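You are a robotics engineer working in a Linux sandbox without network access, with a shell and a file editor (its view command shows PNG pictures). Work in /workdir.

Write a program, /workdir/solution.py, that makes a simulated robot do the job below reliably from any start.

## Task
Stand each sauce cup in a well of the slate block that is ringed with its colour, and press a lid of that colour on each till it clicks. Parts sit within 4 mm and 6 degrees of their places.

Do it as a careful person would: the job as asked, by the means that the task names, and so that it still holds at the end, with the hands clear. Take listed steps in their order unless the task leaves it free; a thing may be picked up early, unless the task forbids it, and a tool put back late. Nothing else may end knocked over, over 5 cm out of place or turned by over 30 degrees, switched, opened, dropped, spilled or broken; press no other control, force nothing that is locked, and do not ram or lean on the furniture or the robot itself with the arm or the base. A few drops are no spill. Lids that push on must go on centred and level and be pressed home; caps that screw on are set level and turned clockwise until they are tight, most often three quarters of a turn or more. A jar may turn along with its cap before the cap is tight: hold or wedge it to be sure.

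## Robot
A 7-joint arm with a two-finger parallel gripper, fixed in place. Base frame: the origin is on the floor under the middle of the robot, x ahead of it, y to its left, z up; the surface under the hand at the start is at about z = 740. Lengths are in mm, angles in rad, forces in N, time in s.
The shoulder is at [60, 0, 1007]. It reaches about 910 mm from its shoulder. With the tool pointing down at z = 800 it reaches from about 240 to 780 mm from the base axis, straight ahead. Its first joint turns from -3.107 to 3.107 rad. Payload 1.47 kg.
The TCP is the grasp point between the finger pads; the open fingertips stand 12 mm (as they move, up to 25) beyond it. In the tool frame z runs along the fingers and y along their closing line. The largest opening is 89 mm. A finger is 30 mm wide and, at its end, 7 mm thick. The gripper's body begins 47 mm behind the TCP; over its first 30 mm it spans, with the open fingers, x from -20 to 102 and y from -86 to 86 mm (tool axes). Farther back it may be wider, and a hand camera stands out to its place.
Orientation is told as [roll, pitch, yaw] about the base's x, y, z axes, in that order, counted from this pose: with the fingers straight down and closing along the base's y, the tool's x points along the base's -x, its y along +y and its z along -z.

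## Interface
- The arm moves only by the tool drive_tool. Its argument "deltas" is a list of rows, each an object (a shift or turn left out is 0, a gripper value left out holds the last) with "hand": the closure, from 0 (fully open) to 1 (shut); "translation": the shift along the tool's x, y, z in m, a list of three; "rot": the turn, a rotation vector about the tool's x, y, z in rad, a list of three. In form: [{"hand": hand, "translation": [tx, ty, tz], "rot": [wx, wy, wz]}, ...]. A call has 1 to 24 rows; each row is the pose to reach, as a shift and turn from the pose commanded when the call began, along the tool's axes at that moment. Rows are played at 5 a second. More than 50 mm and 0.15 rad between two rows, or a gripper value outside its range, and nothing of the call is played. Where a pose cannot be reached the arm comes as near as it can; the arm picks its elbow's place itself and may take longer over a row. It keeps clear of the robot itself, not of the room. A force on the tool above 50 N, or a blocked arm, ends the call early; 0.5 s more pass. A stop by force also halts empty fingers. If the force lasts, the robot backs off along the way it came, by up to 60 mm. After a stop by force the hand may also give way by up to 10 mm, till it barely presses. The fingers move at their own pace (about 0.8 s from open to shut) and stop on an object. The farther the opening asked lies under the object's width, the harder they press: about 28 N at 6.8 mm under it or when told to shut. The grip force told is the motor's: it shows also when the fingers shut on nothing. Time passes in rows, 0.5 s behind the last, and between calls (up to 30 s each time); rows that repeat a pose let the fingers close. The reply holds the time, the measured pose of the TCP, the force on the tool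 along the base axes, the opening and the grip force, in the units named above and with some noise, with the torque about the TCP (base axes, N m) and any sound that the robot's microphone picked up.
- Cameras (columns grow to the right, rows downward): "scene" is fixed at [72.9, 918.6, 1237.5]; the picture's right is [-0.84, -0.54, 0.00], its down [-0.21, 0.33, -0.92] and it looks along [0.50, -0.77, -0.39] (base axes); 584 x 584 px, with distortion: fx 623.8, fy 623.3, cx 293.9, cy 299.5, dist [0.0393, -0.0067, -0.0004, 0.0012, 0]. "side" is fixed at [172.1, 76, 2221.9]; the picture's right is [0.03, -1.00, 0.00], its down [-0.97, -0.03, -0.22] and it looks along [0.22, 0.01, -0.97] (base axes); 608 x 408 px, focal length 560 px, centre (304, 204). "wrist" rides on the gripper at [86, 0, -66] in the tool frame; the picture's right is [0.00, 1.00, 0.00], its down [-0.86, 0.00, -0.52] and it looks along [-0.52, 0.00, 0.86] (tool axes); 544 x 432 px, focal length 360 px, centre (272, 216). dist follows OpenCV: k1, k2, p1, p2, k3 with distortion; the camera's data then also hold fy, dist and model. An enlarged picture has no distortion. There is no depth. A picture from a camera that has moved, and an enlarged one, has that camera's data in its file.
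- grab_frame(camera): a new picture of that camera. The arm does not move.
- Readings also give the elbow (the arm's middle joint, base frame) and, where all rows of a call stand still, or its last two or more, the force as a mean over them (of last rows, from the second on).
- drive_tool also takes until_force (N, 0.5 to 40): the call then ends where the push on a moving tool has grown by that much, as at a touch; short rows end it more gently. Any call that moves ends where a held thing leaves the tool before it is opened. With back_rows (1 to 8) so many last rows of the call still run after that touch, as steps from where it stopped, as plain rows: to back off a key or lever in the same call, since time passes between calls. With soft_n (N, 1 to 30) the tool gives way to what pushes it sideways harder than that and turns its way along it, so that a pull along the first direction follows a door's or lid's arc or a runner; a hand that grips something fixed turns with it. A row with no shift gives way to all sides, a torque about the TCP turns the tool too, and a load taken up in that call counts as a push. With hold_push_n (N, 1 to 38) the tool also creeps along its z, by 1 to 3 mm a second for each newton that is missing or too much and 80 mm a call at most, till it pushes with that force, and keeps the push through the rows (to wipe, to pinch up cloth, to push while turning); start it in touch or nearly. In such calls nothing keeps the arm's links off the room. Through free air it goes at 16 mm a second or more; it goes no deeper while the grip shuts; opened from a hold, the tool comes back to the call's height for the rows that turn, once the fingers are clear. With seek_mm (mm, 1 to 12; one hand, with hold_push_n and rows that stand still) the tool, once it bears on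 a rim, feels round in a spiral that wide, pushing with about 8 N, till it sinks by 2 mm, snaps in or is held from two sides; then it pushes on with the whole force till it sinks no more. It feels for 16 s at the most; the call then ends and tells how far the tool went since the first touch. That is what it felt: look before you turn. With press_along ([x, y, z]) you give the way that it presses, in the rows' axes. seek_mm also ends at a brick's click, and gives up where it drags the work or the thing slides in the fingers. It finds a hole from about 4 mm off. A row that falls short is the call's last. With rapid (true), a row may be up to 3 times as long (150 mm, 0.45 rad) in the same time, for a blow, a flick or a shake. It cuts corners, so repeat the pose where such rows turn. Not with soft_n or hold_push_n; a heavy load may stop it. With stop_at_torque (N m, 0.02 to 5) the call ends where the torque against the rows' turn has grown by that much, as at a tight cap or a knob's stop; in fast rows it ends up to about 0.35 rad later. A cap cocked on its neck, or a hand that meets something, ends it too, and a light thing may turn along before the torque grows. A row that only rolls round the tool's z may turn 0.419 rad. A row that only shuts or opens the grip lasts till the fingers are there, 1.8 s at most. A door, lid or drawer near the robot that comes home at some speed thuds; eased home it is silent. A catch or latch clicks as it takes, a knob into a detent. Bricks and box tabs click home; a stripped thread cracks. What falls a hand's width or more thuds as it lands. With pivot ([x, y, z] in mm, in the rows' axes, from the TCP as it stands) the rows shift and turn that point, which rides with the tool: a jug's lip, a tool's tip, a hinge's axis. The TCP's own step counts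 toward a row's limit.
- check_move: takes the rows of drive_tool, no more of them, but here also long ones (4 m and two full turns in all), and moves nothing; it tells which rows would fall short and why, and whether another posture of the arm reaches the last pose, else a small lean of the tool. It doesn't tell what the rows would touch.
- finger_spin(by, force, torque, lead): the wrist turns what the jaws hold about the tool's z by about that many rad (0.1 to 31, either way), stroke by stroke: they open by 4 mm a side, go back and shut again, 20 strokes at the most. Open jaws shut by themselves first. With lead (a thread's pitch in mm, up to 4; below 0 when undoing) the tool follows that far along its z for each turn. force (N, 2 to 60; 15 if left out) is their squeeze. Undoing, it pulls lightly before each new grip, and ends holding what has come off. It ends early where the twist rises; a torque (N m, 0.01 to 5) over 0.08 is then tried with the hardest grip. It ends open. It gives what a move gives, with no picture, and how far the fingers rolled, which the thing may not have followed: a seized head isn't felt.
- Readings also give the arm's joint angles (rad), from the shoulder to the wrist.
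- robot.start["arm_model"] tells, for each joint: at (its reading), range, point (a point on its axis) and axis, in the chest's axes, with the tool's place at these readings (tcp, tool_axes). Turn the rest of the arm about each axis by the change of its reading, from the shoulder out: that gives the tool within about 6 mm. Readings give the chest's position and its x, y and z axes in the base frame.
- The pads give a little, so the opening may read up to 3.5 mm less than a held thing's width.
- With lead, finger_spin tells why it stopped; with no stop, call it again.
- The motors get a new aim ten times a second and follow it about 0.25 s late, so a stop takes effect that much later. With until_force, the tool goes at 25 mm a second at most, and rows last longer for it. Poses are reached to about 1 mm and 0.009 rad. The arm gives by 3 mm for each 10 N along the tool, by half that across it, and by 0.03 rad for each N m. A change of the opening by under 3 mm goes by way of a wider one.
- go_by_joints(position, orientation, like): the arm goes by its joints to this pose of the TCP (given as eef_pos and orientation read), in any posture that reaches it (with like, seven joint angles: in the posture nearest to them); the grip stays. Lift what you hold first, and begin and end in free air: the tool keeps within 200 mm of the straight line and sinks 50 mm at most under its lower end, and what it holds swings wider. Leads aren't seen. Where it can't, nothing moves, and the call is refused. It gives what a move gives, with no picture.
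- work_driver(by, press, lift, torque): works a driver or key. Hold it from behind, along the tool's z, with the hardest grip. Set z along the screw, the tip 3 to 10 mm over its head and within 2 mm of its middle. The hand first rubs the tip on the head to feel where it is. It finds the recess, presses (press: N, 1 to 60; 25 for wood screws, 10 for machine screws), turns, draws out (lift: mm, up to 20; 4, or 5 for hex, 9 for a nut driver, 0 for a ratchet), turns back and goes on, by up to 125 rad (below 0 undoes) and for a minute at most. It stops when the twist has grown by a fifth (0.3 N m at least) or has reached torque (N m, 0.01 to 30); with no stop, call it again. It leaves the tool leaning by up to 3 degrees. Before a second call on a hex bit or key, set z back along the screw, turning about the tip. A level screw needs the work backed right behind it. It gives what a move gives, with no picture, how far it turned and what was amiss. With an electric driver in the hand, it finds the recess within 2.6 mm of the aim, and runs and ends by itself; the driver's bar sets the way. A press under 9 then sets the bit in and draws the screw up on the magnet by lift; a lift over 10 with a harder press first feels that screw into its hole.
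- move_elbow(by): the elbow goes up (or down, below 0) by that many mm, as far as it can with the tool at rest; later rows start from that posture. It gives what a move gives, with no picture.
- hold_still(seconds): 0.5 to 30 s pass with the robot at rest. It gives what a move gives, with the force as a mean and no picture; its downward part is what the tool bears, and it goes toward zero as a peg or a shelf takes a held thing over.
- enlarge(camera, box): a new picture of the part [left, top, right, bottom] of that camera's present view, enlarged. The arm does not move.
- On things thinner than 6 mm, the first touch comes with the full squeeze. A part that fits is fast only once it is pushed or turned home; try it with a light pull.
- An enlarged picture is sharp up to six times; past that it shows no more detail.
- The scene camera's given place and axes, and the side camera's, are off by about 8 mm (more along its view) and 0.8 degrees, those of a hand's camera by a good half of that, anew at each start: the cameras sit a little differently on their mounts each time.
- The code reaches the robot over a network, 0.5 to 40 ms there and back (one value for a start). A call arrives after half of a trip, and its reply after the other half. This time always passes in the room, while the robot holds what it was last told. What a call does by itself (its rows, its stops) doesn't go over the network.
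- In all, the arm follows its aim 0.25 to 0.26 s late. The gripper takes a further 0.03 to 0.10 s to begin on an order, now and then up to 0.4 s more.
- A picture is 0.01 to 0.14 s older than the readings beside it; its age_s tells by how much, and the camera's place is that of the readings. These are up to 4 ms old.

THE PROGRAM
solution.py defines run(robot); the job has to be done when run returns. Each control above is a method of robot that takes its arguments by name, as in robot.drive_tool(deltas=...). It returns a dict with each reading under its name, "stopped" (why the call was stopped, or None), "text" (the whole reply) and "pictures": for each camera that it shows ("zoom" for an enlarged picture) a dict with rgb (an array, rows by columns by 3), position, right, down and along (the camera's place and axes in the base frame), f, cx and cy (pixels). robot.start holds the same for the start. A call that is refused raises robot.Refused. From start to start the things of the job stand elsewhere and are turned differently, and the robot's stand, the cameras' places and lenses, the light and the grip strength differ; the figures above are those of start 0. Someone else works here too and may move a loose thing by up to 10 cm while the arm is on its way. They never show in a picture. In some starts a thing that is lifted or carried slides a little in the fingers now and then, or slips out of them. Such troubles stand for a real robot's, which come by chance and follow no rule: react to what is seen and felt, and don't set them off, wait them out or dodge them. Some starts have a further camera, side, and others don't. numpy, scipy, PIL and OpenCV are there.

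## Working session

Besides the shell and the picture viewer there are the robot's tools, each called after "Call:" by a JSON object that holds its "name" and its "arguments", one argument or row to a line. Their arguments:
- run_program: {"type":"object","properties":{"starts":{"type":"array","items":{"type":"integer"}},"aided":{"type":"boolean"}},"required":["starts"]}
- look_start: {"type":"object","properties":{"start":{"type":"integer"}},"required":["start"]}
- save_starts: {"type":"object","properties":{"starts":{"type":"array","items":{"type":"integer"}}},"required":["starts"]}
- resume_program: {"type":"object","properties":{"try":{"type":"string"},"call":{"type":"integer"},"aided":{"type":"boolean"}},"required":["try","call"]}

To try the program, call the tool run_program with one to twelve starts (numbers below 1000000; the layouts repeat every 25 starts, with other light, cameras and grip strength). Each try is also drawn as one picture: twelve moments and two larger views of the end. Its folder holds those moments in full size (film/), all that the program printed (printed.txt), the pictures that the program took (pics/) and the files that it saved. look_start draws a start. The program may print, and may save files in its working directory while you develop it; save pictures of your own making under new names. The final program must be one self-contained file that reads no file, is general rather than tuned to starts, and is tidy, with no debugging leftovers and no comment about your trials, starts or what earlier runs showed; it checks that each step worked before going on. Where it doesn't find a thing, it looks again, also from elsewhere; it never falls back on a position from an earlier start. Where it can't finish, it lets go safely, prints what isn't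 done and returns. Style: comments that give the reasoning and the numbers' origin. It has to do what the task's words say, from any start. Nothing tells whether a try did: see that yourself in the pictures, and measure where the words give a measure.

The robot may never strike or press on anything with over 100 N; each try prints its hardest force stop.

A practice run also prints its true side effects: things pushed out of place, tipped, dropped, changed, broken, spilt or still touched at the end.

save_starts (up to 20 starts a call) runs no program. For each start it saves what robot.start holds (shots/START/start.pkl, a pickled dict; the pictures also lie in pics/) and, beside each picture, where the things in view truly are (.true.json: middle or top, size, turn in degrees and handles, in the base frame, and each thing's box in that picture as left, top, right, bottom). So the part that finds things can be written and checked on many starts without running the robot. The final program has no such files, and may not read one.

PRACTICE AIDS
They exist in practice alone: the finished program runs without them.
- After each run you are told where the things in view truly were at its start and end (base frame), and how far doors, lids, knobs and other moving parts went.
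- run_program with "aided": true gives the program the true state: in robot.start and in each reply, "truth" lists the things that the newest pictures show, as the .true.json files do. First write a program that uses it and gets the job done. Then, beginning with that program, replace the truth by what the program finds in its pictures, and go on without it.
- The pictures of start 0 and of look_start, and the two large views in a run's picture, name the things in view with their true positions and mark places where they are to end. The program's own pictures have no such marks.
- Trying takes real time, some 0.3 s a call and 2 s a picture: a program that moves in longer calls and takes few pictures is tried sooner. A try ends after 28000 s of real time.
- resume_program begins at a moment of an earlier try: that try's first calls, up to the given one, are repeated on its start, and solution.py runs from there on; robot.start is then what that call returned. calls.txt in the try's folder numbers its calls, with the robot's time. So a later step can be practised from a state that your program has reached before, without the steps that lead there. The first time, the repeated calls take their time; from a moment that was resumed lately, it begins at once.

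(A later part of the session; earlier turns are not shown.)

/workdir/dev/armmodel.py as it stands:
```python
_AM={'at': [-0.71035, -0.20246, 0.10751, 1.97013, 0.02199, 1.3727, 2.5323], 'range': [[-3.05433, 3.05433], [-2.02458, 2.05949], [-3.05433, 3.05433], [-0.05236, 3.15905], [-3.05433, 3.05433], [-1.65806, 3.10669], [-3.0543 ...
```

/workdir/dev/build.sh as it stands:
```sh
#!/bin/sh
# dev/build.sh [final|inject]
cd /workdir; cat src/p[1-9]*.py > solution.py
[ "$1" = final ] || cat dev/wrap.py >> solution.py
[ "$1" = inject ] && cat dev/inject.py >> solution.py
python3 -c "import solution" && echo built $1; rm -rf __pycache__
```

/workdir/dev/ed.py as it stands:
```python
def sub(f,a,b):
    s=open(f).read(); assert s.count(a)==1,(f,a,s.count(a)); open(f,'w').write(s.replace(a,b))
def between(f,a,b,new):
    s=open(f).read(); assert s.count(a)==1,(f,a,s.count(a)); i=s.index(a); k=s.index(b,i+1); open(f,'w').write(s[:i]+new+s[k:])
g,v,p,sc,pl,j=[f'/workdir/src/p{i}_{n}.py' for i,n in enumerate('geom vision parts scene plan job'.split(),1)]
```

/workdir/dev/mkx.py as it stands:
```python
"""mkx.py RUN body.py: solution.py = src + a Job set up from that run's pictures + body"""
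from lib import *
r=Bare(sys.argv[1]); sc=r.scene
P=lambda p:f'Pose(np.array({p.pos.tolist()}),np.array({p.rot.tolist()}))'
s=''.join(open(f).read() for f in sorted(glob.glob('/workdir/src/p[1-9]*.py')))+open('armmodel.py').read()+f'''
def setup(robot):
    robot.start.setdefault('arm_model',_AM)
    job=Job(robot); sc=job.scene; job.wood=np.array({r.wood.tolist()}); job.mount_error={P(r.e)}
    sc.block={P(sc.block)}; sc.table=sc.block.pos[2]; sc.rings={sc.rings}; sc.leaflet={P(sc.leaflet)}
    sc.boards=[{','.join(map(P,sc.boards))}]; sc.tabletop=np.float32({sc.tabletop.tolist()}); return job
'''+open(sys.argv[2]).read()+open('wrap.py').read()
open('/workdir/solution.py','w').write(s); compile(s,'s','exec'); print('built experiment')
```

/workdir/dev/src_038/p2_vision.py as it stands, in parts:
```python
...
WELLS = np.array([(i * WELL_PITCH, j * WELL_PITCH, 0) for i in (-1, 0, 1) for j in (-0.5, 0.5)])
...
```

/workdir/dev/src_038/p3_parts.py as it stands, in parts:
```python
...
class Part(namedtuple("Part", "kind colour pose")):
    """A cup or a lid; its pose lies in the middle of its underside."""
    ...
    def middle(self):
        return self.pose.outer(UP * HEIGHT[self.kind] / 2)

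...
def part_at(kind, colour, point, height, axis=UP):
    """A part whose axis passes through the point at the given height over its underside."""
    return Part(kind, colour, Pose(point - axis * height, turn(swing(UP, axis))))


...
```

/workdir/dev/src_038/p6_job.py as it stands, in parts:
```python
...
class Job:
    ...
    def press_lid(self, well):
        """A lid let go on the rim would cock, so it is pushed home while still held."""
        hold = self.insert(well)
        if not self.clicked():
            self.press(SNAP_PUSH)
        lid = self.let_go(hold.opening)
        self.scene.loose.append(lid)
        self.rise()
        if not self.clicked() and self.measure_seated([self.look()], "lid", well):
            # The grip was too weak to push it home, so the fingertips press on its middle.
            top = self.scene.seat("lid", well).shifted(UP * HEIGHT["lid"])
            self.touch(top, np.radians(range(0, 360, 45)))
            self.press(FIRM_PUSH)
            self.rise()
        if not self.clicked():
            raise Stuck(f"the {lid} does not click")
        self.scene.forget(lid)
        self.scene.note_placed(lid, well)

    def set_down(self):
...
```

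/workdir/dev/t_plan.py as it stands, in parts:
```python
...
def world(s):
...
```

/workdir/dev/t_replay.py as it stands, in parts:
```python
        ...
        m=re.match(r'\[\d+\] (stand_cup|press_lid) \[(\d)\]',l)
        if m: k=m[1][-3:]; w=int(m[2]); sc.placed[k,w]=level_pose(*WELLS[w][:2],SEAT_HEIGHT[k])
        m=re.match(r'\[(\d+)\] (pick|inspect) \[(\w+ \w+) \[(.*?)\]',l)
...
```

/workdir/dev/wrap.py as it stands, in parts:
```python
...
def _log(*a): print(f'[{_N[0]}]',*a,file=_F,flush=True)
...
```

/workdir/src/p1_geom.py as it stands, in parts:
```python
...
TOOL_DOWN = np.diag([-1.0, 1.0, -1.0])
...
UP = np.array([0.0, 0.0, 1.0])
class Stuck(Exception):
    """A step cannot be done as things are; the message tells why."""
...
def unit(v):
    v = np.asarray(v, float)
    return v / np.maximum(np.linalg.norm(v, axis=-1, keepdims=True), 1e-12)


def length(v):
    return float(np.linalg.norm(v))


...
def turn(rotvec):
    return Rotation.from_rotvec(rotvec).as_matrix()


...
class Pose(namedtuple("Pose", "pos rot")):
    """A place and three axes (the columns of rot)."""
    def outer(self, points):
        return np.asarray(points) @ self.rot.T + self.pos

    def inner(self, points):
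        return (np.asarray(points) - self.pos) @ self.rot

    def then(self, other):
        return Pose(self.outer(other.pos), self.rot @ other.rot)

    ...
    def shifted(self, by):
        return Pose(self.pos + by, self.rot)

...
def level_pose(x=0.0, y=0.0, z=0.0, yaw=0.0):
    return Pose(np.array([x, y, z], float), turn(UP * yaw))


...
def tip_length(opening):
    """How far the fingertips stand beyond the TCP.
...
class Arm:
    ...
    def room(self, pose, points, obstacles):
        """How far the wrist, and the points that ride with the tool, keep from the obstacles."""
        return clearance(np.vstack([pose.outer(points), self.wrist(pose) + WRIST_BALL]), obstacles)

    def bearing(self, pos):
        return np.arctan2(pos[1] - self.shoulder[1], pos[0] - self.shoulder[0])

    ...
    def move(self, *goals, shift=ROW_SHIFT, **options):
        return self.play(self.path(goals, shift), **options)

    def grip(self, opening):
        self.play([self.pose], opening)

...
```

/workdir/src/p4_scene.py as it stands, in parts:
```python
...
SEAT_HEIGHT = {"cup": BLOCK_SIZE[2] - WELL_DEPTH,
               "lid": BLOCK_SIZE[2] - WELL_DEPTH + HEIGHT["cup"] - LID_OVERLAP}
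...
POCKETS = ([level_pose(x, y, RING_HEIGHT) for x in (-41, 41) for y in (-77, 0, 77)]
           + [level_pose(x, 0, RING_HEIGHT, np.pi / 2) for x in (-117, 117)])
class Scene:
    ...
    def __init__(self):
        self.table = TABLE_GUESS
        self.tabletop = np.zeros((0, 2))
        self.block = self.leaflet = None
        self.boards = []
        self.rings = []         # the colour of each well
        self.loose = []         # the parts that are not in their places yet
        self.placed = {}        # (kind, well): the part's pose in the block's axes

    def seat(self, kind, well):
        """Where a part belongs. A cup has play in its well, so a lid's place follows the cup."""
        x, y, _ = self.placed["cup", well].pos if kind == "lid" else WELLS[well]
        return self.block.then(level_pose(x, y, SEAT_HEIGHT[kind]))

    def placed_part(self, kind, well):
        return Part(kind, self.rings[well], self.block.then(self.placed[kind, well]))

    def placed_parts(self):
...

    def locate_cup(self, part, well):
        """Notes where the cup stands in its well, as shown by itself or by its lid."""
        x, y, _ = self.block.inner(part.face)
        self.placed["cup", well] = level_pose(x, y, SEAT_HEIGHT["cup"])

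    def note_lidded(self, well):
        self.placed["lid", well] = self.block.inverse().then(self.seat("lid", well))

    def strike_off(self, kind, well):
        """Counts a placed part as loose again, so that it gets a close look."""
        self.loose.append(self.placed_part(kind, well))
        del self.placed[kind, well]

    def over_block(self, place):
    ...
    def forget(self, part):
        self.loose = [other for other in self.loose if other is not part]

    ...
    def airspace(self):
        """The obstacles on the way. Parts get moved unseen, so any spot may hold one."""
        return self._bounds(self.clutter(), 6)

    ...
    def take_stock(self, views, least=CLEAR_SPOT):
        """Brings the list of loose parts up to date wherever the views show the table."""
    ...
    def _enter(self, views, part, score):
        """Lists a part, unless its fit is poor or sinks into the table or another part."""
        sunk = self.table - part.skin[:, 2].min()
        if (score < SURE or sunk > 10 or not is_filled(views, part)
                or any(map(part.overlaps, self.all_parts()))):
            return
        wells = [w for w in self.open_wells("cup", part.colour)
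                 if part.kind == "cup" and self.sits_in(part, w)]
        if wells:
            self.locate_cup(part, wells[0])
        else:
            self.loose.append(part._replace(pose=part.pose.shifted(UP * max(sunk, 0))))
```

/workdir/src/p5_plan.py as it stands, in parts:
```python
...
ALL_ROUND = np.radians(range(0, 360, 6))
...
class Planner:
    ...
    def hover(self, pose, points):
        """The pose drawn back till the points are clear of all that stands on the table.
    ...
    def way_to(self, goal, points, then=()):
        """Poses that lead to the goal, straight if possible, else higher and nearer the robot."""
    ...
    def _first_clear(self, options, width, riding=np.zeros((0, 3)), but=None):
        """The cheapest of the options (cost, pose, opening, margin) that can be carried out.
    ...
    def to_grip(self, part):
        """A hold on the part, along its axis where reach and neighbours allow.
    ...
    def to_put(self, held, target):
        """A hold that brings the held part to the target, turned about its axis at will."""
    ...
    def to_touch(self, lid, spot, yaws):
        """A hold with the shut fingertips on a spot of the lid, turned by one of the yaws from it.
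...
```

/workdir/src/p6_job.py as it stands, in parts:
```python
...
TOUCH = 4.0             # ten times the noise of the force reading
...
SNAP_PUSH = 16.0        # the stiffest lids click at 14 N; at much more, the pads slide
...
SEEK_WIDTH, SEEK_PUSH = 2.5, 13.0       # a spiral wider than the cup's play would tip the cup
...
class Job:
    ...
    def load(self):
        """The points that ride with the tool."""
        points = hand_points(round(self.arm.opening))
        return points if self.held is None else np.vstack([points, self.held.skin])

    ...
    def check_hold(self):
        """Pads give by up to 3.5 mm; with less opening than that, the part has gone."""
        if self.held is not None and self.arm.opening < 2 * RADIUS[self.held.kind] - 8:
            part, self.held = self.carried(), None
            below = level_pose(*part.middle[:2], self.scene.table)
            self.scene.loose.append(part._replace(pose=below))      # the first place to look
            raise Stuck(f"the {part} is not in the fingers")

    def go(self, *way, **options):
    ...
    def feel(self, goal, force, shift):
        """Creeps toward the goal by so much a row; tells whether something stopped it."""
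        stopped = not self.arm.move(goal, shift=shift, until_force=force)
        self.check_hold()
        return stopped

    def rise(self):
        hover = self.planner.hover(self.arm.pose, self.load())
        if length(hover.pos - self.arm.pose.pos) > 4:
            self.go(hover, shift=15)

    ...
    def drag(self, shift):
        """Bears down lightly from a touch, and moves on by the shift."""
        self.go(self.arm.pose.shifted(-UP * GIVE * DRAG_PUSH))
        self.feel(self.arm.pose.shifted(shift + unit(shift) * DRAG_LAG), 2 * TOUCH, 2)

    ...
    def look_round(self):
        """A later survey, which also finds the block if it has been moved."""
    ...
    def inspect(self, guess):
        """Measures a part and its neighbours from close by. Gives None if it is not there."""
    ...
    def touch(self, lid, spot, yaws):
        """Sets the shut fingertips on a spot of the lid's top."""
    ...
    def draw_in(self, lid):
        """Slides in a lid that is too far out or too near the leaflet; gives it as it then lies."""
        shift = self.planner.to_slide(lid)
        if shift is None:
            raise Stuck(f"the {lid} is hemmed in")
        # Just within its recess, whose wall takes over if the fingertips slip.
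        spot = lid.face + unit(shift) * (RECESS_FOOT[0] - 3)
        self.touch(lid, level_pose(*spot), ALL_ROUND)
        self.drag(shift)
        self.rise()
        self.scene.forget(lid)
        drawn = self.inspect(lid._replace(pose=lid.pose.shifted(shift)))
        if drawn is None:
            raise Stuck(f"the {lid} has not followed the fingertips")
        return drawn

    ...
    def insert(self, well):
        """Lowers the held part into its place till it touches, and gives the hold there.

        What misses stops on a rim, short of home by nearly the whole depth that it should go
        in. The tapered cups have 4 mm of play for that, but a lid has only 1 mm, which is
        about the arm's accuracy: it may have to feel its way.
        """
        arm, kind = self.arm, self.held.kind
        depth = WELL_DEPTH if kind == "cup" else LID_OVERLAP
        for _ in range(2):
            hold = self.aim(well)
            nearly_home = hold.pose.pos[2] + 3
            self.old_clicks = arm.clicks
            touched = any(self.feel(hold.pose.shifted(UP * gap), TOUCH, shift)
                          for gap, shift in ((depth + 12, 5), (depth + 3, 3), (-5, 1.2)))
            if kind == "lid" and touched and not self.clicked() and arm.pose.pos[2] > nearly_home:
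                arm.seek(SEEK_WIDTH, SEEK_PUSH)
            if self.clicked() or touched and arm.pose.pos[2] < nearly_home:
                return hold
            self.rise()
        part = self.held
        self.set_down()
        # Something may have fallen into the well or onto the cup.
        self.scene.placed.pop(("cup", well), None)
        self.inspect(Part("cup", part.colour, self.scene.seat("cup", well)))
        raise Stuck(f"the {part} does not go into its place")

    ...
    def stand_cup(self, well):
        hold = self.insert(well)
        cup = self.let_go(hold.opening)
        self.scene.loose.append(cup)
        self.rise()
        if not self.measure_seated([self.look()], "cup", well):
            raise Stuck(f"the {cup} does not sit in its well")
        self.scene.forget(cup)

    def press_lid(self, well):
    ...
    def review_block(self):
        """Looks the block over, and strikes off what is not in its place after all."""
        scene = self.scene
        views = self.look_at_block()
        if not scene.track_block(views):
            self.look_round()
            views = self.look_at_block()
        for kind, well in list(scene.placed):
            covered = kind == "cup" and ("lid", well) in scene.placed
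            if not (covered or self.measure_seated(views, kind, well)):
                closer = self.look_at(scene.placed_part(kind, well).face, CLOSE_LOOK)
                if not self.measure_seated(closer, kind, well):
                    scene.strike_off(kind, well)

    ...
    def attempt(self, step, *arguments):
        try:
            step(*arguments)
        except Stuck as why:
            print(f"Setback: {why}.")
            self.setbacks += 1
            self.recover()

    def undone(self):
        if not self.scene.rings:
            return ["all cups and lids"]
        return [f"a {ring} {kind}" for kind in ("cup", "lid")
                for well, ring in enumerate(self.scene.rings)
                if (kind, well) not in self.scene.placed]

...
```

```bash
cd /workdir/dev; cat > e.py <<'E'
from ed import *
sub(sc,"        self.placed = {}        # (kind, well): the part's pose in the block's axes\n","        self.placed = set()     # the kind and well of those that are\n        self.stands = WELLS.copy()      # where in the block's axes each cup was last seen\n")
sub(sc,'''self.placed["cup", well].pos if kind''','''self.stands[well] if kind''')
sub(sc,'''        return Part(kind, self.rings[well], self.block.then(self.placed[kind, well]))
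''','''        x, y, _ = self.stands[well]
        return Part(kind, self.rings[well], self.block.then(level_pose(x, y, SEAT_HEIGHT[kind])))
''')
between(sc,"    def locate_cup(","    def strike_off",'''    def locate_cup(self, part, well):
        """Notes where the cup stands in its well, as shown by itself or by its lid."""
        self.stands[well] = self.block.inner(part.face)

    def note_placed(self, part, well):
        self.forget(part)
        self.placed.add((part.kind, well))

''')
sub(sc,"        del self.placed[kind, well]\n","        self.placed.remove((kind, well))\n")
sub(sc,"            self.locate_cup(part, wells[0])\n","            self.locate_cup(part, wells[0])\n            self.note_placed(part, wells[0])\n")
sub(j,'self.scene.placed.pop(("cup", well), None)','self.scene.placed.discard(("cup", well))')
sub(j,"        self.scene.forget(cup)\n","        self.scene.note_placed(cup, well)\n")
sub(j,"        self.scene.forget(lid)\n        self.scene.note_lidded(well)\n","        self.scene.note_placed(lid, well)\n")
sub(j,"in list(scene.placed):","in sorted(scene.placed):")
E
python3 e.py; sed -i "s/sc.placed\[k,w\]=level_pose(\*WELLS\[w\]\[:2\],SEAT_HEIGHT\[k\])/sc.placed.add((k,w))/" t_replay.py; grep -n "placed" ../src/*.py *.py | grep -v "^e.py" | cut -c1-150; cat > a.py <<'E'
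from t_plan import *
job=world(15); sc=job.scene; print(sc.leaflet.pos,[b.pos for b in sc.boards],[(str(p),p.middle.round()) for p in sc.loose if p.kind=='lid'])
E
python3 a.py
```

```text
../src/p4_scene.py:26:        self.placed = set()     # the kind and well of those that are
../src/p4_scene.py:34:    def placed_part(self, kind, well):
../src/p4_scene.py:38:    def placed_parts(self):
../src/p4_scene.py:39:        return [self.placed_part(*key) for key in self.placed]
../src/p4_scene.py:42:        return self.loose + self.placed_parts()
../src/p4_scene.py:47:                if colour in (None, ring) and (kind, well) not in self.placed
../src/p4_scene.py:48:                and (kind == "cup" or ("cup", well) in self.placed)]
../src/p4_scene.py:59:    def note_placed(self, part, well):
../src/p4_scene.py:61:        self.placed.add((part.kind, well))
../src/p4_scene.py:64:        """Counts a placed part as loose again, so that it gets a close look."""
../src/p4_scene.py:65:        self.loose.append(self.placed_part(kind, well))
../src/p4_scene.py:66:        self.placed.remove((kind, well))
../src/p4_scene.py:140:                p.matches(placed, 2 * MOST_OFFSET, MOST_TILT) for placed in self.placed_parts())]
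../src/p4_scene.py:180:            self.note_placed(part, wells[0])
../src/p6_job.py:6:MOST_FRUITLESS = 9      # turns in a row with nothing placed; a fallen cup may take four
../src/p6_job.py:383:        self.scene.placed.discard(("cup", well))
../src/p6_job.py:397:        self.scene.note_placed(cup, well)
../src/p6_job.py:415:            if self.arm.clicks <= sum(kind == "lid" for kind, _ in self.scene.placed):
../src/p6_job.py:417:        self.scene.note_placed(lid, well)
../src/p6_job.py:467:        for kind, well in sorted(scene.placed):
../src/p6_job.py:468:            covered = kind == "cup" and ("lid", well) in scene.placed
../src/p6_job.py:470:                closer = self.look_at(scene.placed_part(kind, well).face, CLOSE_LOOK)
../src/p6_job.py:513:            before = len(scene.placed)
../src/p6_job.py:515:            fruitless = 0 if len(scene.placed) > before else fruitless + 1
../src/p6_job.py:530:                if (kind, well) not in self.scene.placed]
inject_drop.py:6:    n=sum(k=='lid' for k,_ in self.scene.placed)
inject_flip.py:5:def _nl(j): return sum(k=='lid' for k,_ in j.scene.placed)
t_blk.py:10:        if m: k=m[1][-3:]; w=int(m[2]); sc.placed[k,w]=level_pose(*WELLS[w][:2],SEAT_HEIGHT[k])
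t_plan.py:48:        job.scene.placed={('cup',w):level_pose(*WELLS[w][:2],12) for w in range(6)} if p.kind=='lid' else {}
t_plan.py:49:        put=sum(job.planner.to_put(held,job.scene.seat(p.kind,w)) is not None for w in range(6)); job.scene.loose=L; job.scene.placed={}
t_pocket.py:9:    sc.placed={(k,w):level_pose(*WELLS[w][:2],SEAT_HEIGHT[k]) for w in range(6) for k in ('cup','lid')[:1+lids]}
t_replay.py:19:        if m: k=m[1][-3:]; w=int(m[2]); sc.placed.add((k,w))
[620.5 150.  740. ] [array([ 610., -110.,  740.]), array([610., 420., 740.])] [('cream lid', array([ 677., -275.,  745.])), ('red lid', array([ 815., -115.,  745.])), ('cream lid', array([ 692., -156.,  753.])), ('yellow lid', array([557., -82., 753.])), ('cream lid', array([701., -31., 753.])), ('red lid', array([711., 168., 745.]))]
```

```bash
cd /workdir/dev; sed -i "s/job.scene.placed={('cup',w):level_pose(\*WELLS\[w\]\[:2\],12) for w in range(6)} if p.kind=='lid' else {}/job.scene.placed={('cup',w) for w in range(6)} if p.kind=='lid' else set()/" t_plan.py; cat > inject.py <<'E'

# ---- dev fault injection: far lid pushed out, lids left in pockets, weak push, false strike-off
_rng=np.random.default_rng(); _done=set()
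_pick0=Job.pick; _aim0=Job.aim; _pl=Job.press_lid; _rv=Job.review_block
def _nl(j): return sum(k=='lid' for k,_ in j.scene.placed)
def _pick(self,part):
    out=(part.middle-self.arm.shoulder)*[1,1,0]
    if part.kind=='lid' and length(out)>790 and 'far' not in _done:
        _done.add('far'); sh=unit(out)*(_rng.uniform(884,897)-length(out)-3); _log('!! INJECT push out',part,sh)
        P=self.planner; pose=Pose(part.face-unit(out)*19+sh,np.eye(3)); h=P.to_touch(part,pose,ALL_ROUND)
        if h:
            p=h.pose.shifted(-sh); P.to_touch=lambda *a:P._first_clear([(0,p,0,0)],0,but=part)
            try: self.touch(part,pose,ALL_ROUND)
            finally: del P.to_touch
            self.drag(sh); self.rise(); self.scene.forget(part); self.scene.loose.append(part._replace(pose=part.pose.shifted(sh)))
            raise Stuck('(pushed out)')
    return _pick0(self,part)
def _aim(self,well):
    n=_nl(self)
    if self.held.kind=='lid' and n in (1,4) and n not in _done:
        hold=self.planner.to_put(self.held,self.scene.seat('lid',well))
        if hold:
            _done.add(n); q=POCKETS[_rng.choice([1,4])].pos[:2]+_rng.uniform(-5,5,2)
            at=(self.scene.block.outer([*q,0])-self.scene.seat('lid',well).pos)*[1,1,0]
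            way=self.planner.way_to(hold.hover.shifted(at),self.load())
            if way and self.arm.room(way[-1],self.load(),self.scene.airspace())>8:
                self.go(*way); _log('!! INJECT drop',self.held,q)
                self.arm.grip(72); self.arm.move(self.arm.pose.shifted(UP*30)); self.arm.grip(0); self.check_hold()
    return _aim0(self,well)
def _press(self,well):
    global SNAP_PUSH,SEEK_PUSH,TOUCH
    if self.held.colour!='yellow': return _pl(self,well)
    _log('!! INJECT weak'); old=SNAP_PUSH,SEEK_PUSH,TOUCH; SNAP_PUSH,SEEK_PUSH,TOUCH=2,4,2
    try: return _pl(self,well)
    finally: SNAP_PUSH,SEEK_PUSH,TOUCH=old
def _review(self):
    _rv(self)
    if _nl(self)==6 and 'off' not in _done: _done.add('off'); w=int(_rng.integers(6)); _log('!! INJECT strike off',w); self.scene.strike_off('lid',w)
Job.aim=_aim; Job.pick=_pick; Job.press_lid=_press; Job.review_block=_review
E
cat > x2.py <<'E'
def run(robot):
    job=setup(robot); job.surveys=2; job.scene.take_stock(job.look_round()); job.arm.span-=12
    job.attempt(job.place_all,'cup'); print(job.undone())
E
python3 mkx.py 038_start427 x2.py
```

```text
built experiment
```

Call:
{"name": "resume_program", "arguments": {
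  "try": "038_start427",
  "call": 231,
  "aided": true
}}

```text
start 427: the program ran to its end; ended at 383 s after 99 calls; force stops 0; side effects: none; picture: runs/040_start427/film.png
truly, at the start (base frame, mm): slate sauce block middle [605.0, 55.0, 754.0], turned -90.0 degrees; tartar sauce cup middle [561.0, 330.0, 766.0], turned 58.0 degrees; hot sauce cup middle [453.0, 126.0, 758.0], turned -72.0 degrees; tartar sauce cup middle [458.0, 23.0, 758.0], turned 83.0 degrees; mustard sauce cup middle [800.0, 444.0, 758.0], turned 124.0 degrees; tartar sauce cup middle [389.0, 221.0, 758.0], turned -176.0 degrees; hot sauce cup middle [588.0, 469.0, 758.0], turned -155.0 degrees; cream cup lid middle [407.0, -264.0, 745.0], turned 42.0 degrees; red cup lid middle [425.0, -162.0, 745.0], turned 83.0 degrees; cream cup lid middle [723.0, -251.0, 753.0], turned 83.0 degrees; yellow cup lid middle [469.0, -63.0, 745.0], turned 93.0 degrees; cream cup lid middle [628.0, -209.0, 753.0], turned -68.0 degrees; red cup lid middle [747.0, -374.0, 745.0], turned 158.0 degrees; blue lid board middle [610.0, -210.0, 744.0], turned -90.0 degrees
truly, at the end (base frame, mm): slate sauce block middle [605.0, 55.0, 754.0], turned -90.0 degrees; tartar sauce cup middle [647.0, -27.0, 770.0], turned 58.0 degrees; hot sauce cup middle [647.0, 56.0, 770.0], turned -72.0 degrees; tartar sauce cup middle [646.0, 138.0, 770.0], turned 83.0 degrees; mustard sauce cup middle [565.0, 138.0, 770.0], turned 125.0 degrees; tartar sauce cup middle [564.0, 56.0, 770.0], turned -177.0 degrees; hot sauce cup middle [564.0, -26.0, 770.0], turned -154.0 degrees; cream cup lid middle [407.0, -264.0, 745.0], turned 42.0 degrees; red cup lid middle [425.0, -162.0, 745.0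], turned 83.0 degrees; cream cup lid middle [723.0, -251.0, 753.0], turned 83.0 degrees; yellow cup lid middle [469.0, -63.0, 745.0], turned 93.0 degrees; cream cup lid middle [628.0, -209.0, 753.0], turned -68.0 degrees; red cup lid middle [747.0, -374.0, 745.0], turned 158.0 degrees; brown cup board middle [616.0, 336.0, 744.0], turned -95.0 degrees; sauce cup leaflet middle [865.0, 55.0, 873.0], turned -90.0 degrees; blue lid board middle [610.0, -210.0, 744.0], turned -90.0 degrees
['a cream lid', 'a red lid', 'a red lid', 'a cream lid', 'a cream lid', 'a yellow lid']
calls 99 pics 20 t 383.3 cpu 25 elbow 1007.6
```

```bash
cd /workdir; grep -E "to_grip|pick|set_down|stand_cup|!!" runs/040_start427/log.txt | cut -c1-170; dev/build.sh inject
```

```text
[50] to_grip [yellow cup [786.9 515.5 757.7] T0.5] -> Hold([760.6 496.3 774.3] lean53 tw0.01 sl5 op59.0 way1)  0.3s
[60] pick [yellow cup [786.9 515.5 757.7] T0.5] -> None held [15.2 -0.1 29.4] ax [ 46.2   0.4 -33.9] op 45.2 J [ 0.6  1.2  0.1  1.  -0.2  0.   0.1] 0.4s
[66] set_down [] -> None  0.0s
[78] to_grip [yellow cup [400.2 472.7 758. ] T1.3] -> Hold([400.1 472.1 786.8] lean1 tw-0.00 sl135 op65.0 way1)  0.3s
[88] pick [yellow cup [400.2 472.7 758. ] T1.3] -> None held [-0.7  0.  18.4] ax [ -1.3  -0.2 -57.3] op 47.9 J [ 0.9  0.5  0.1  1.7 -0.   0.9  0. ] 0.4s
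[99] stand_cup [5] -> None  0.1s
built inject
```

Call:
{"name": "run_program", "arguments": {
  "starts": [256,253,237,258],
  "aided": true
}}

```text
start 256: the program ran to its end; ended at 638 s after 573 calls; force stops 0; side effects: none; picture: runs/041_start256/film.png
truly, at the start (base frame, mm): slate sauce block middle [655.0, 5.0, 754.0], turned -90.0 degrees; tartar sauce cup middle [738.0, 369.0, 766.0], turned 72.0 degrees; hot sauce cup middle [651.0, 348.0, 766.0], turned -24.0 degrees; tartar sauce cup middle [525.0, 200.0, 763.0], turned -173.0 degrees; mustard sauce cup middle [802.0, 271.0, 762.0], turned -21.0 degrees; tartar sauce cup middle [514.0, -29.0, 758.0], turned 142.0 degrees; hot sauce cup middle [631.0, 206.0, 766.0], turned -47.0 degrees; cream cup lid middle [660.0, -267.0, 753.0], turned 172.0 degrees; red cup lid middle [489.0, -216.0, 745.0], turned 1.0 degrees; cream cup lid middle [733.0, -169.0, 753.0], turned -80.0 degrees; yellow cup lid middle [541.0, -342.0, 751.0], turned 61.0 degrees; cream cup lid middle [875.0, -267.0, 745.0], turned 108.0 degrees; red cup lid middle [642.0, -429.0, 745.0], turned -54.0 degrees; brown cup board middle [660.0, 270.0, 744.0], turned -90.0 degrees
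truly, at the end (base frame, mm): slate sauce block middle [655.0, 5.0, 754.0], turned -90.0 degrees; tartar sauce cup middle [613.0, 7.0, 770.0], turned 65.0 degrees; hot sauce cup middle [698.0, 7.0, 770.0], turned -14.0 degrees; tartar sauce cup middle [698.0, -78.0, 770.0], turned 175.0 degrees; mustard sauce cup middle [614.0, 87.0, 770.0], turned -20.0 degrees; tartar sauce cup middle [696.0, 87.0, 770.0], turned 142.0 degrees; hot sauce cup middle [615.0, -77.0, 770.0], turned -47.0 degrees; cream cup lid middle [698.0, -78.0, 787.0], turned 175.0 degrees; red cup lid middle [698.0, 7.0, 787.0], turned 12.0 degrees; cream cup lid middle [696.0, 87.0, 787.0], turned -80.0 degrees; yellow cup lid middle [614.0, 87.0, 788.0], turned 90.0 degrees; cream cup lid middle [613.0, 7.0, 787.0], turned 101.0 degrees; red cup lid middle [615.0, -77.0, 787.0], turned -55.0 degrees; sauce cup leaflet middle [914.0, 4.0, 873.0], turned -90.0 degrees; brown cup board middle [660.0, 270.0, 744.0], turned -90.0 degrees; blue lid board middle [660.0, -260.0, 744.0], turned -90.0 degrees
Setback: the cream lid is not in the fingers.
Setback: (pushed out).
Setback: the yellow lid is not in the fingers.
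All cups stand in their wells, and all lids have clicked on.
calls 573 pics 103 t 638.2 cpu 50 elbow 990.5

start 253: the program ran to its end; ended at 684 s after 588 calls; force stops 0; side effects: none; picture: runs/041_start253/film.png
truly, at the start (base frame, mm): slate sauce block middle [605.0, 55.0, 754.0], turned -90.0 degrees; tartar sauce cup middle [475.0, 276.0, 763.0], turned -81.0 degrees; hot sauce cup middle [533.0, 477.0, 758.0], turned 115.0 degrees; tartar sauce cup middle [600.0, 290.0, 766.0], turned -38.0 degrees; mustard sauce cup middle [509.0, 348.0, 766.0], turned -78.0 degrees; tartar sauce cup middle [704.0, 260.0, 766.0], turned 29.0 degrees; hot sauce cup middle [435.0, 189.0, 758.0], turned -92.0 degrees; cream cup lid middle [708.0, -163.0, 753.0], turned 49.0 degrees; red cup lid middle [547.0, -272.0, 753.0], turned 75.0 degrees; cream cup lid middle [475.0, -365.0, 745.0], turned 100.0 degrees; yellow cup lid middle [489.0, -179.0, 753.0], turned -83.0 degrees; cream cup lid middle [425.0, -54.0, 745.0], turned 118.0 degrees; red cup lid middle [873.0, -248.0, 745.0], turned -159.0 degrees; blue lid board middle [610.0, -210.0, 744.0], turned -90.0 degrees; brown cup board middle [610.0, 320.0, 744.0], turned -90.0 degrees
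truly, at the end (base frame, mm): slate sauce block middle [605.0, 55.0, 754.0], turned -90.0 degrees; tartar sauce cup middle [648.0, -26.0, 770.0], turned -81.0 degrees; hot sauce cup middle [648.0, 53.0, 770.0], turned 99.0 degrees; tartar sauce cup middle [648.0, 139.0, 770.0], turned -24.0 degrees; mustard sauce cup middle [562.0, 139.0, 770.0], turned -78.0 degrees; tartar sauce cup middle [563.0, 54.0, 770.0], turned 29.0 degrees; hot sauce cup middle [562.0, -26.0, 770.0], turned -92.0 degrees; cream cup lid middle [648.0, 139.0, 787.0], turned 63.0 degrees; red cup lid middle [648.0, 53.0, 787.0], turned 58.0 degrees; cream cup lid middle [563.0, 54.0, 787.0], turned 100.0 degrees; yellow cup lid middle [562.0, 139.0, 787.0], turned -94.0 degrees; cream cup lid middle [648.0, -26.0, 787.0], turned 106.0 degrees; red cup lid middle [562.0, -26.0, 787.0], turned -176.0 degrees; sauce cup leaflet middle [865.0, 55.0, 873.0], turned -90.0 degrees; brown cup board middle [610.0, 320.0, 744.0], turned -90.0 degrees; blue lid board middle [610.0, -210.0, 744.0], turned -90.0 degrees
Setback: the cream lid is not in the fingers.
Setback: (pushed out).
Setback: the red lid is not in the fingers.
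All cups stand in their wells, and all lids have clicked on.
calls 588 pics 103 t 684.3 cpu 48 elbow 984.6

start 237: the program ran to its end; ended at 699 s after 588 calls; force stops 0; side effects: none; picture: runs/041_start237/film.png
truly, at the start (base frame, mm): slate sauce block middle [657.0, 163.0, 754.0], turned 92.0 degrees; tartar sauce cup middle [665.0, 534.0, 763.0], turned -43.0 degrees; hot sauce cup middle [421.0, 374.0, 758.0], turned 139.0 degrees; tartar sauce cup middle [544.0, 441.0, 766.0], turned -99.0 degrees; mustard sauce cup middle [405.0, 472.0, 758.0], turned -62.0 degrees; tartar sauce cup middle [553.0, 519.0, 766.0], turned 142.0 degrees; hot sauce cup middle [417.0, 148.0, 758.0], turned -40.0 degrees; cream cup lid middle [463.0, -17.0, 749.0], turned -94.0 degrees; red cup lid middle [556.0, -98.0, 753.0], turned -87.0 degrees; cream cup lid middle [491.0, -186.0, 753.0], turned -52.0 degrees; yellow cup lid middle [648.0, -261.0, 745.0], turned -36.0 degrees; cream cup lid middle [703.0, -26.0, 753.0], turned 9.0 degrees; red cup lid middle [890.0, -106.0, 745.0], turned -177.0 degrees; blue lid board middle [607.0, -118.0, 744.0], turned -91.0 degrees
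truly, at the end (base frame, mm): slate sauce block middle [657.0, 163.0, 754.0], turned 92.0 degrees; tartar sauce cup middle [614.0, 245.0, 770.0], turned -52.0 degrees; hot sauce cup middle [615.0, 159.0, 770.0], turned 149.0 degrees; tartar sauce cup middle [618.0, 80.0, 770.0], turned -99.0 degrees; mustard sauce cup middle [699.0, 84.0, 770.0], turned -38.0 degrees; tartar sauce cup middle [698.0, 164.0, 770.0], turned 142.0 degrees; hot sauce cup middle [696.0, 248.0, 770.0], turned -30.0 degrees; cream cup lid middle [618.0, 80.0, 787.0], turned -96.0 degrees; red cup lid middle [696.0, 248.0, 787.0], turned -78.0 degrees; cream cup lid middle [698.0, 164.0, 787.0], turned -50.0 degrees; yellow cup lid middle [699.0, 84.0, 787.0], turned -38.0 degrees; cream cup lid middle [614.0, 245.0, 787.0], turned 2.0 degrees; red cup lid middle [615.0, 159.0, 787.0], turned -172.0 degrees; sauce cup leaflet middle [865.0, 155.0, 873.0], turned -90.0 degrees; brown cup board middle [610.0, 420.0, 744.0], turned -90.0 degrees; blue lid board middle [607.0, -118.0, 744.0], turned -91.0 degrees
Setback: the cream lid is not in the fingers.
Setback: the fingertips cannot get at the red lid.
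Setback: the cream lid is not in the fingers.
All cups stand in their wells, and all lids have clicked on.
calls 588 pics 105 t 698.6 cpu 42 elbow 993.4

start 258: the program ran to its end; ended at 722 s after 618 calls; force stops 0; side effects: none; picture: runs/041_start258/film.png
truly, at the start (base frame, mm): slate sauce block middle [656.0, 66.0, 754.0], turned -83.0 degrees; tartar sauce cup middle [672.0, 465.0, 762.0], turned -112.0 degrees; hot sauce cup middle [426.0, 310.0, 758.0], turned -65.0 degrees; tartar sauce cup middle [530.0, 436.0, 762.0], turned 115.0 degrees; mustard sauce cup middle [630.0, 369.0, 766.0], turned 163.0 degrees; tartar sauce cup middle [813.0, 419.0, 762.0], turned -44.0 degrees; hot sauce cup middle [459.0, 176.0, 758.0], turned -14.0 degrees; cream cup lid middle [475.0, -275.0, 745.0], turned -40.0 degrees; red cup lid middle [865.0, -209.0, 745.0], turned 59.0 degrees; cream cup lid middle [691.0, -249.0, 753.0], turned 161.0 degrees; yellow cup lid middle [730.0, -124.0, 753.0], turned -13.0 degrees; cream cup lid middle [480.0, -144.0, 745.0], turned -107.0 degrees; red cup lid middle [622.0, -339.0, 749.0], turned 176.0 degrees; blue lid board middle [644.0, -215.0, 744.0], turned -91.0 degrees
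truly, at the end (base frame, mm): slate sauce block middle [656.0, 66.0, 754.0], turned -83.0 degrees; tartar sauce cup middle [688.0, 154.0, 770.0], turned -87.0 degrees; hot sauce cup middle [627.0, -20.0, 770.0], turned -62.0 degrees; tartar sauce cup middle [707.0, -8.0, 770.0], turned 117.0 degrees; mustard sauce cup middle [603.0, 144.0, 770.0], turned 150.0 degrees; tartar sauce cup middle [616.0, 62.0, 770.0], turned -43.0 degrees; hot sauce cup middle [699.0, 70.0, 770.0], turned -15.0 degrees; cream cup lid middle [616.0, 62.0, 787.0], turned -55.0 degrees; red cup lid middle [699.0, 70.0, 787.0], turned 56.0 degrees; cream cup lid middle [688.0, 154.0, 787.0], turned -175.0 degrees; yellow cup lid middle [603.0, 144.0, 787.0], turned -27.0 degrees; cream cup lid middle [707.0, -8.0, 787.0], turned -127.0 degrees; red cup lid middle [627.0, -20.0, 787.0], turned 175.0 degrees; sauce cup leaflet middle [915.0, 73.0, 873.0], turned -91.0 degrees; brown cup board middle [661.0, 348.0, 744.0], turned -97.0 degrees; blue lid board middle [644.0, -215.0, 744.0], turned -91.0 degrees
Setback: the cream lid is not in the fingers.
Setback: (pushed out).
Setback: the cream lid is not in the fingers.
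All cups stand in their wells, and all lids have clicked on.
calls 618 pics 107 t 722.0 cpu 50 elbow 999.3
```

```bash
cd /workdir; cp -r src dev/src_041; for s in 256 253 237 258; do echo == $s; grep -E "INJECT|!!|fish_for|draw_in|to_slide" runs/041_start$s/log.txt | cut -c1-140; done; grep -v -E "truth|  fit|  block" runs/041_start253/log.txt | sed -n '/strike off/,/press_lid/p' | cut -c1-150
```

```text
== 256
[287] !! INJECT drop cream lid [40.3  3.1]
[290] !! press_lid the cream lid is not in the fingers
[357] !! INJECT push out cream lid [ 34.3 -11.3  -0. ]
[446] !! INJECT weak
[449] !! INJECT drop yellow lid [-43.9   0.1]
[452] !! press_lid the yellow lid is not in the fingers
[473] fish_for [yellow lid [654.3 -37.4 773.1] T0.8] -> yellow lid [654.3 -37.4 773.1] T0.8  0.0s
[477] !! INJECT weak
[523] !! INJECT strike off 2
== 253
[287] !! INJECT drop cream lid [43.6 -4.5]
[290] !! press_lid the cream lid is not in the fingers
[311] fish_for [cream lid [608.6  95.6 773.3] T0.0] -> cream lid [608.6  95.6 773.3] T0.0  0.0s
[343] !! INJECT weak
[402] !! INJECT push out red lid [ 32.7 -10.   -0. ]
[466] !! INJECT drop red lid [42.2 -3.4]
[469] !! press_lid the red lid is not in the fingers
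[490] fish_for [red lid [606.5  95.5 773.9] T1.1] -> red lid [606.5  95.5 773.9] T1.1  0.0s
[539] !! INJECT strike off 0
== 237
[287] !! INJECT drop cream lid [42.6 -3.5]
[290] !! press_lid the cream lid is not in the fingers
[359] !! INJECT push out red lid [45.1 -5.8 -0. ]
[362] !! touch the fingertips cannot get at the red lid
[443] !! INJECT drop cream lid [38.8  1.3]
[446] !! press_lid the cream lid is not in the fingers
[467] fish_for [cream lid [657.  201.2 773.4] T0.4] -> cream lid [657.  201.2 773.4] T0.4  0.0s
[499] !! INJECT weak
[539] !! INJECT strike off 5
== 258
[284] !! INJECT weak
[328] !! INJECT drop cream lid [45.  -0.4]
[331] !! press_lid the cream lid is not in the fingers
[352] fish_for [cream lid [653.1 110.1 773.1] T0.2] -> cream lid [653.1 110.1 773.1] T0.2  0.0s
[401] !! INJECT push out red lid [ 52.6 -13.6  -0. ]
[494] !! INJECT drop cream lid [38.9 -0.2]
[497] !! press_lid the cream lid is not in the fingers
[518] fish_for [cream lid [650.1 107.2 773.2] T0.3] -> cream lid [650.1 107.2 773.2] T0.3  0.0s
[568] !! INJECT strike off 4
[539] !! INJECT strike off 0
[547] take_stock [[V95, V96]] -> None cream lid [646.6 -27.4 787.6] T0.2 3.4s
[547] inspect [cream lid [646.7 -27.2 787.2] T0.0] -> cream lid [646.6 -27.4 787.6] T0.2  3.5s
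[548] to_grip [cream lid [646.6 -27.4 787.6] T0.2] -> Hold([646.5 -27.4 806.5] lean0 tw-0.05 sl137 op66.0 way1)  0.5s
[553] feel [[646.5 -27.4 818.5] lean0 tw-0.05 sl135, 4.00, 5] -> False at [646.2 -27.  818.3] c6 op 65.8 F -0.2 0.0s
[554] feel [[646.5 -27.4 806.5] lean0 tw-0.05 sl137, 4.00, 3] -> False at [647.7 -27.1 805.7] c6 op 65.8 F 0.4 0.0s
[558] pick [cream lid [646.6 -27.4 787.6] T0.2] -> None held [-1.5  0.  14.9] ax [  0.4   0.2 -57.3] op 55.5 J [ 0.   0.5 -0.1  1.7  0.   0.9  0. ] 0.
[562] measure_held [V99] -> None held [-1.2  0.4 14.7] ax [  0.2   0.3 -57.3] op 55.5 J [ 0.   0.5 -0.1  1.7  0.   0.9  0. ] 0.0s
[562] aim [0] -> Hold([647.5 -27.  805.5] lean0 tw-0.05 sl136 op66.0 way1)  0.1s
[563] feel [[647.5 -27.  823.5] lean0 tw-0.05 sl134, 4.00, 5] -> False at [647.  -26.8 823.3] c6 op 55.5 F -1.2 0.0s
[564] feel [[647.5 -27.  814.5] lean0 tw-0.05 sl135, 4.00, 3] -> False at [648.3 -27.  815. ] c6 op 55.5 F -0.3 0.0s
[565] feel [[647.5 -27.  800.5] lean0 tw-0.05 sl136, 4.00, 1.20] -> True at [647.7 -26.1 806. ] c6 op 55.5 F -0.5 0.0s
[566] feel [[647.7 -26.1 796.4] lean0 tw-0.05 sl136, 16.00, 1] -> True at [648.9 -26.2 805.9] c6 op 55.5 F 1.4 0.0s
[567] let_go [66.00] -> cream lid [647.6 -26.5 787.6] T0.2 at [647.6 -26.5 805.6] F -0.2 0.0s
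[570] measure_seated [[V100], lid, 0] -> True  0.0s
[573] to_touch [cream lid [647.6 -26.5 787.6] T0.2, [647.3 -26.4 791.9] lean180 tw1.67 sl-41, [0.  0.1 0.2 0.3 0.4 0.5 0.6 0.7 0.8 0.9 1.  1.2 1.3 1.4
 5.1 5.2 5.3 5.4 5.6 5.7 5.8 5.9 6.  6.1 6.2]] -> Hold([647.3 -26.4 816.3] lean0 tw0.04 sl134 op0 way1)  0.1s
[575] feel [[647.3 -26.4 838.3] lean0 tw0.04 sl131, 4.00, 5] -> False at [645.9 -26.6 837.3] c6 op 0.1 F 0.3 0.0s
[576] feel [[647.3 -26.4 826.3] lean0 tw0.04 sl133, 4.00, 4] -> False at [647.3 -25.9 826.7] c6 op 0.1 F -0.4 0.0s
[577] feel [[647.3 -26.4 806.3] lean0 tw0.04 sl135, 4.00, 1] -> True at [648.  -26.8 815.9] c6 op 0.1 F 0.7 0.0s
[577] touch [cream lid [647.6 -26.5 787.6] T0.2, [647.3 -26.4 791.9] lean180 tw1.67 sl-41, [0.  0.1 0.2 0.3 0.4 0.5 0.6 0.7 0.8 0.9 1.  1.2 1.3 1.4 1.
 5.1 5.2 5.3 5.4 5.6 5.7 5.8 5.9 6.  6.1 6.2]] -> None  0.1s
[578] feel [[648.  -26.8 800. ] lean0 tw0.05 sl135, 28.00, 1] -> False at [648.3 -27.  815.3] c6 op 0.1 F 24.0 0.0s
[580] press_lid [0] -> None  0.2s
```

```bash
cd /workdir; for s in 256 253 258; do grep -v -E "  fit|  block|^ 5|take_stock|unwind|recover|\] touch" runs/041_start$s/log.txt | sed -n '/push out/,/to_grip/p' | cut -c1-135; done
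```

```text
[357] !! INJECT push out cream lid [ 34.3 -11.3  -0. ]
[358] to_touch [cream lid [ 874.4 -267.2  745. ] T0.0, [ 890.7 -272.5  748.6] lean180 tw-2.82 sl-296, [0.  0.1 0.2 0.3 0.4 0.5 0.6 0.7 
[363] feel [[ 847.  -260.3  797.6] lean51 tw0.21 sl46, 4.00, 5] -> False at [ 847.4 -259.5  797. ] c3 op 0.1 F 0.0 0.0s
[364] feel [[ 847.  -260.3  785.6] lean51 tw0.21 sl44, 4.00, 4] -> False at [ 846.6 -260.4  786.5] c3 op 0.1 F -0.1 0.0s
[365] feel [[ 847.  -260.3  765.6] lean51 tw0.21 sl40, 4.00, 1] -> True at [ 846.8 -260.4  776.5] c3 op 0.1 F 1.5 0.0s
[367]       truth cream cup lid (878.0, -269.0, 745.0) 0
[367] feel [[ 883.5 -273.   776.4] lean51 tw0.22 sl4, 8.00, 2] -> True at [ 849.7 -262.2  776.5] c3 op 0.1 F 2.9 0.0s
[368]       truth cream cup lid (878.0, -268.0, 745.0) 0
[379] inspect [cream lid [ 908.7 -278.4  745. ] T0.0] -> cream lid [ 877.  -268.5  744.9] T0.4  3.4s
[380] to_grip [cream lid [ 877.  -268.5  744.9] T0.4] -> Hold([ 871.6 -268.7  768.8] lean49 tw0.35 sl9 op62.0 way1)  0.4s
[402] !! INJECT push out red lid [ 32.7 -10.   -0. ]
[403] to_touch [red lid [ 873.3 -247.9  745.4] T0.5, [ 887.8 -252.3  749.1] lean180 tw-2.85 sl-288, [0.  0.1 0.2 0.3 0.4 0.5 0.6 0.7 0.
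[408] feel [[ 848.8 -240.3  798.9] lean45 tw-0.02 sl46, 4.00, 5] -> False at [ 849.3 -240.6  797.3] c4 op 0.0 F 0.6 0.0s
[409] feel [[ 848.8 -240.3  786.9] lean45 tw-0.02 sl44, 4.00, 4] -> False at [ 849.6 -240.2  786.3] c4 op 0.0 F -0.2 0.0s
[410]       truth red cup lid (874.0, -248.0, 745.0) 0
[410] feel [[ 848.8 -240.3  766.9] lean45 tw-0.02 sl41, 4.00, 1] -> True at [ 849.6 -239.3  777.1] c4 op 0.0 F 1.6 0.0s
[412]       truth red cup lid (895.0, -255.0, 745.0) 0
[412] feel [[ 884.2 -250.   776.9] lean45 tw-0.02 sl7, 8.00, 2] -> True at [ 869.9 -246.4  777.1] c4 op 0.0 F 3.3 0.0s
[413]       truth red cup lid (894.0, -255.0, 745.0) 0
[424] inspect [red lid [ 906.  -257.9  745.4] T0.5] -> red lid [ 894.2 -255.   745.8] T1.3  0.6s
[425] to_grip [red lid [ 894.2 -255.   745.8] T1.3] -> Hold([ 887.8 -253.8  767.5] lean54 tw0.20 sl7 op72.0 way1)  0.3s
[401] !! INJECT push out red lid [ 52.6 -13.6  -0. ]
[402] to_touch [red lid [ 865.6 -208.1  745.3] T0.4, [ 899.7 -216.9  748.9] lean180 tw-2.89 sl-290, [0.  0.1 0.2 0.3 0.4 0.5 0.6 0.7 0.
[407] feel [[ 840.7 -201.9  798.8] lean45 tw0.04 sl64, 4.00, 5] -> False at [ 841.3 -201.7  800. ] c3 op 0.0 F -0.5 0.0s
[408] feel [[ 840.7 -201.9  786.8] lean45 tw0.04 sl62, 4.00, 4] -> False at [ 841.2 -202.2  786. ] c3 op 0.0 F 0.4 0.0s
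[409]       truth red cup lid (866.0, -209.0, 745.0) 0
[409] feel [[ 840.7 -201.9  766.8] lean45 tw0.04 sl58, 4.00, 1] -> True at [ 840.7 -202.6  777.3] c3 op 0.0 F 1.1 0.0s
[411]       truth red cup lid (886.0, -215.0, 745.0) 0
[411] feel [[ 896.3 -217.   777.3] lean45 tw0.05 sl4, 8.00, 2] -> True at [ 861.7 -208.4  777.2] c3 op 0.0 F 2.0 0.0s
[412]       truth red cup lid (885.0, -215.0, 745.0) 0
[423] inspect [red lid [ 918.1 -221.6  745.3] T0.4] -> red lid [ 885.5 -214.3  745.7] T1.1  3.7s
[424] to_grip [red lid [ 885.5 -214.3  745.7] T1.1] -> Hold([ 879.8 -215.8  767.9] lean50 tw0.47 sl10 op72.0 way1)  0.3s
```

```bash
cd /workdir/dev; cat > x3.py <<'E'
def run(robot):
    job=setup(robot); sc,arm,P=job.scene,job.arm,job.planner
    lid=part_at('lid','red',np.array([873,-248,740.]),0); sc.loose=[lid]
    R=lambda p:length((p.middle-arm.shoulder)[:2])
    for goal in (888,900,895):
        lid=job.inspect(lid)
        for _ in range(3):
            if R(lid)>goal-3: break
            out=unit((lid.middle-arm.shoulder)*[1,1,0]); sh=out*(goal-R(lid)+4)
            rot=turn(UP*(arm.bearing(lid.middle)+np.pi))@turn([0,np.radians(54),0])@TOOL_DOWN
            p=Pose(np.r_[(lid.middle-out*38)[:2],sc.table+3.5]-rot@[-15,0,tip_length(0)],rot)
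            arm.grip(0); job.go(*P.way_to(p.shifted(UP*70),job.load())); job.feel(p.shifted(UP*10),4,5); job.feel(p,4,2)
            job.feel(p.shifted(sh),8,2); job.rise(); sc.loose=[]; lid=job.inspect(lid._replace(pose=lid.pose.shifted(sh)))
        print('out',lid.middle,round(R(lid)),bool(P.to_grip(lid)))
        try: lid=job.draw_in(lid); print(' in',lid.middle,round(R(lid)))
        except Stuck as e: print(e); job.rise(); lid=min(sc.loose,key=lambda p:length(p.middle-lid.middle))
E
python3 mkx.py 041_start253 x3.py
```

```text
built experiment
```

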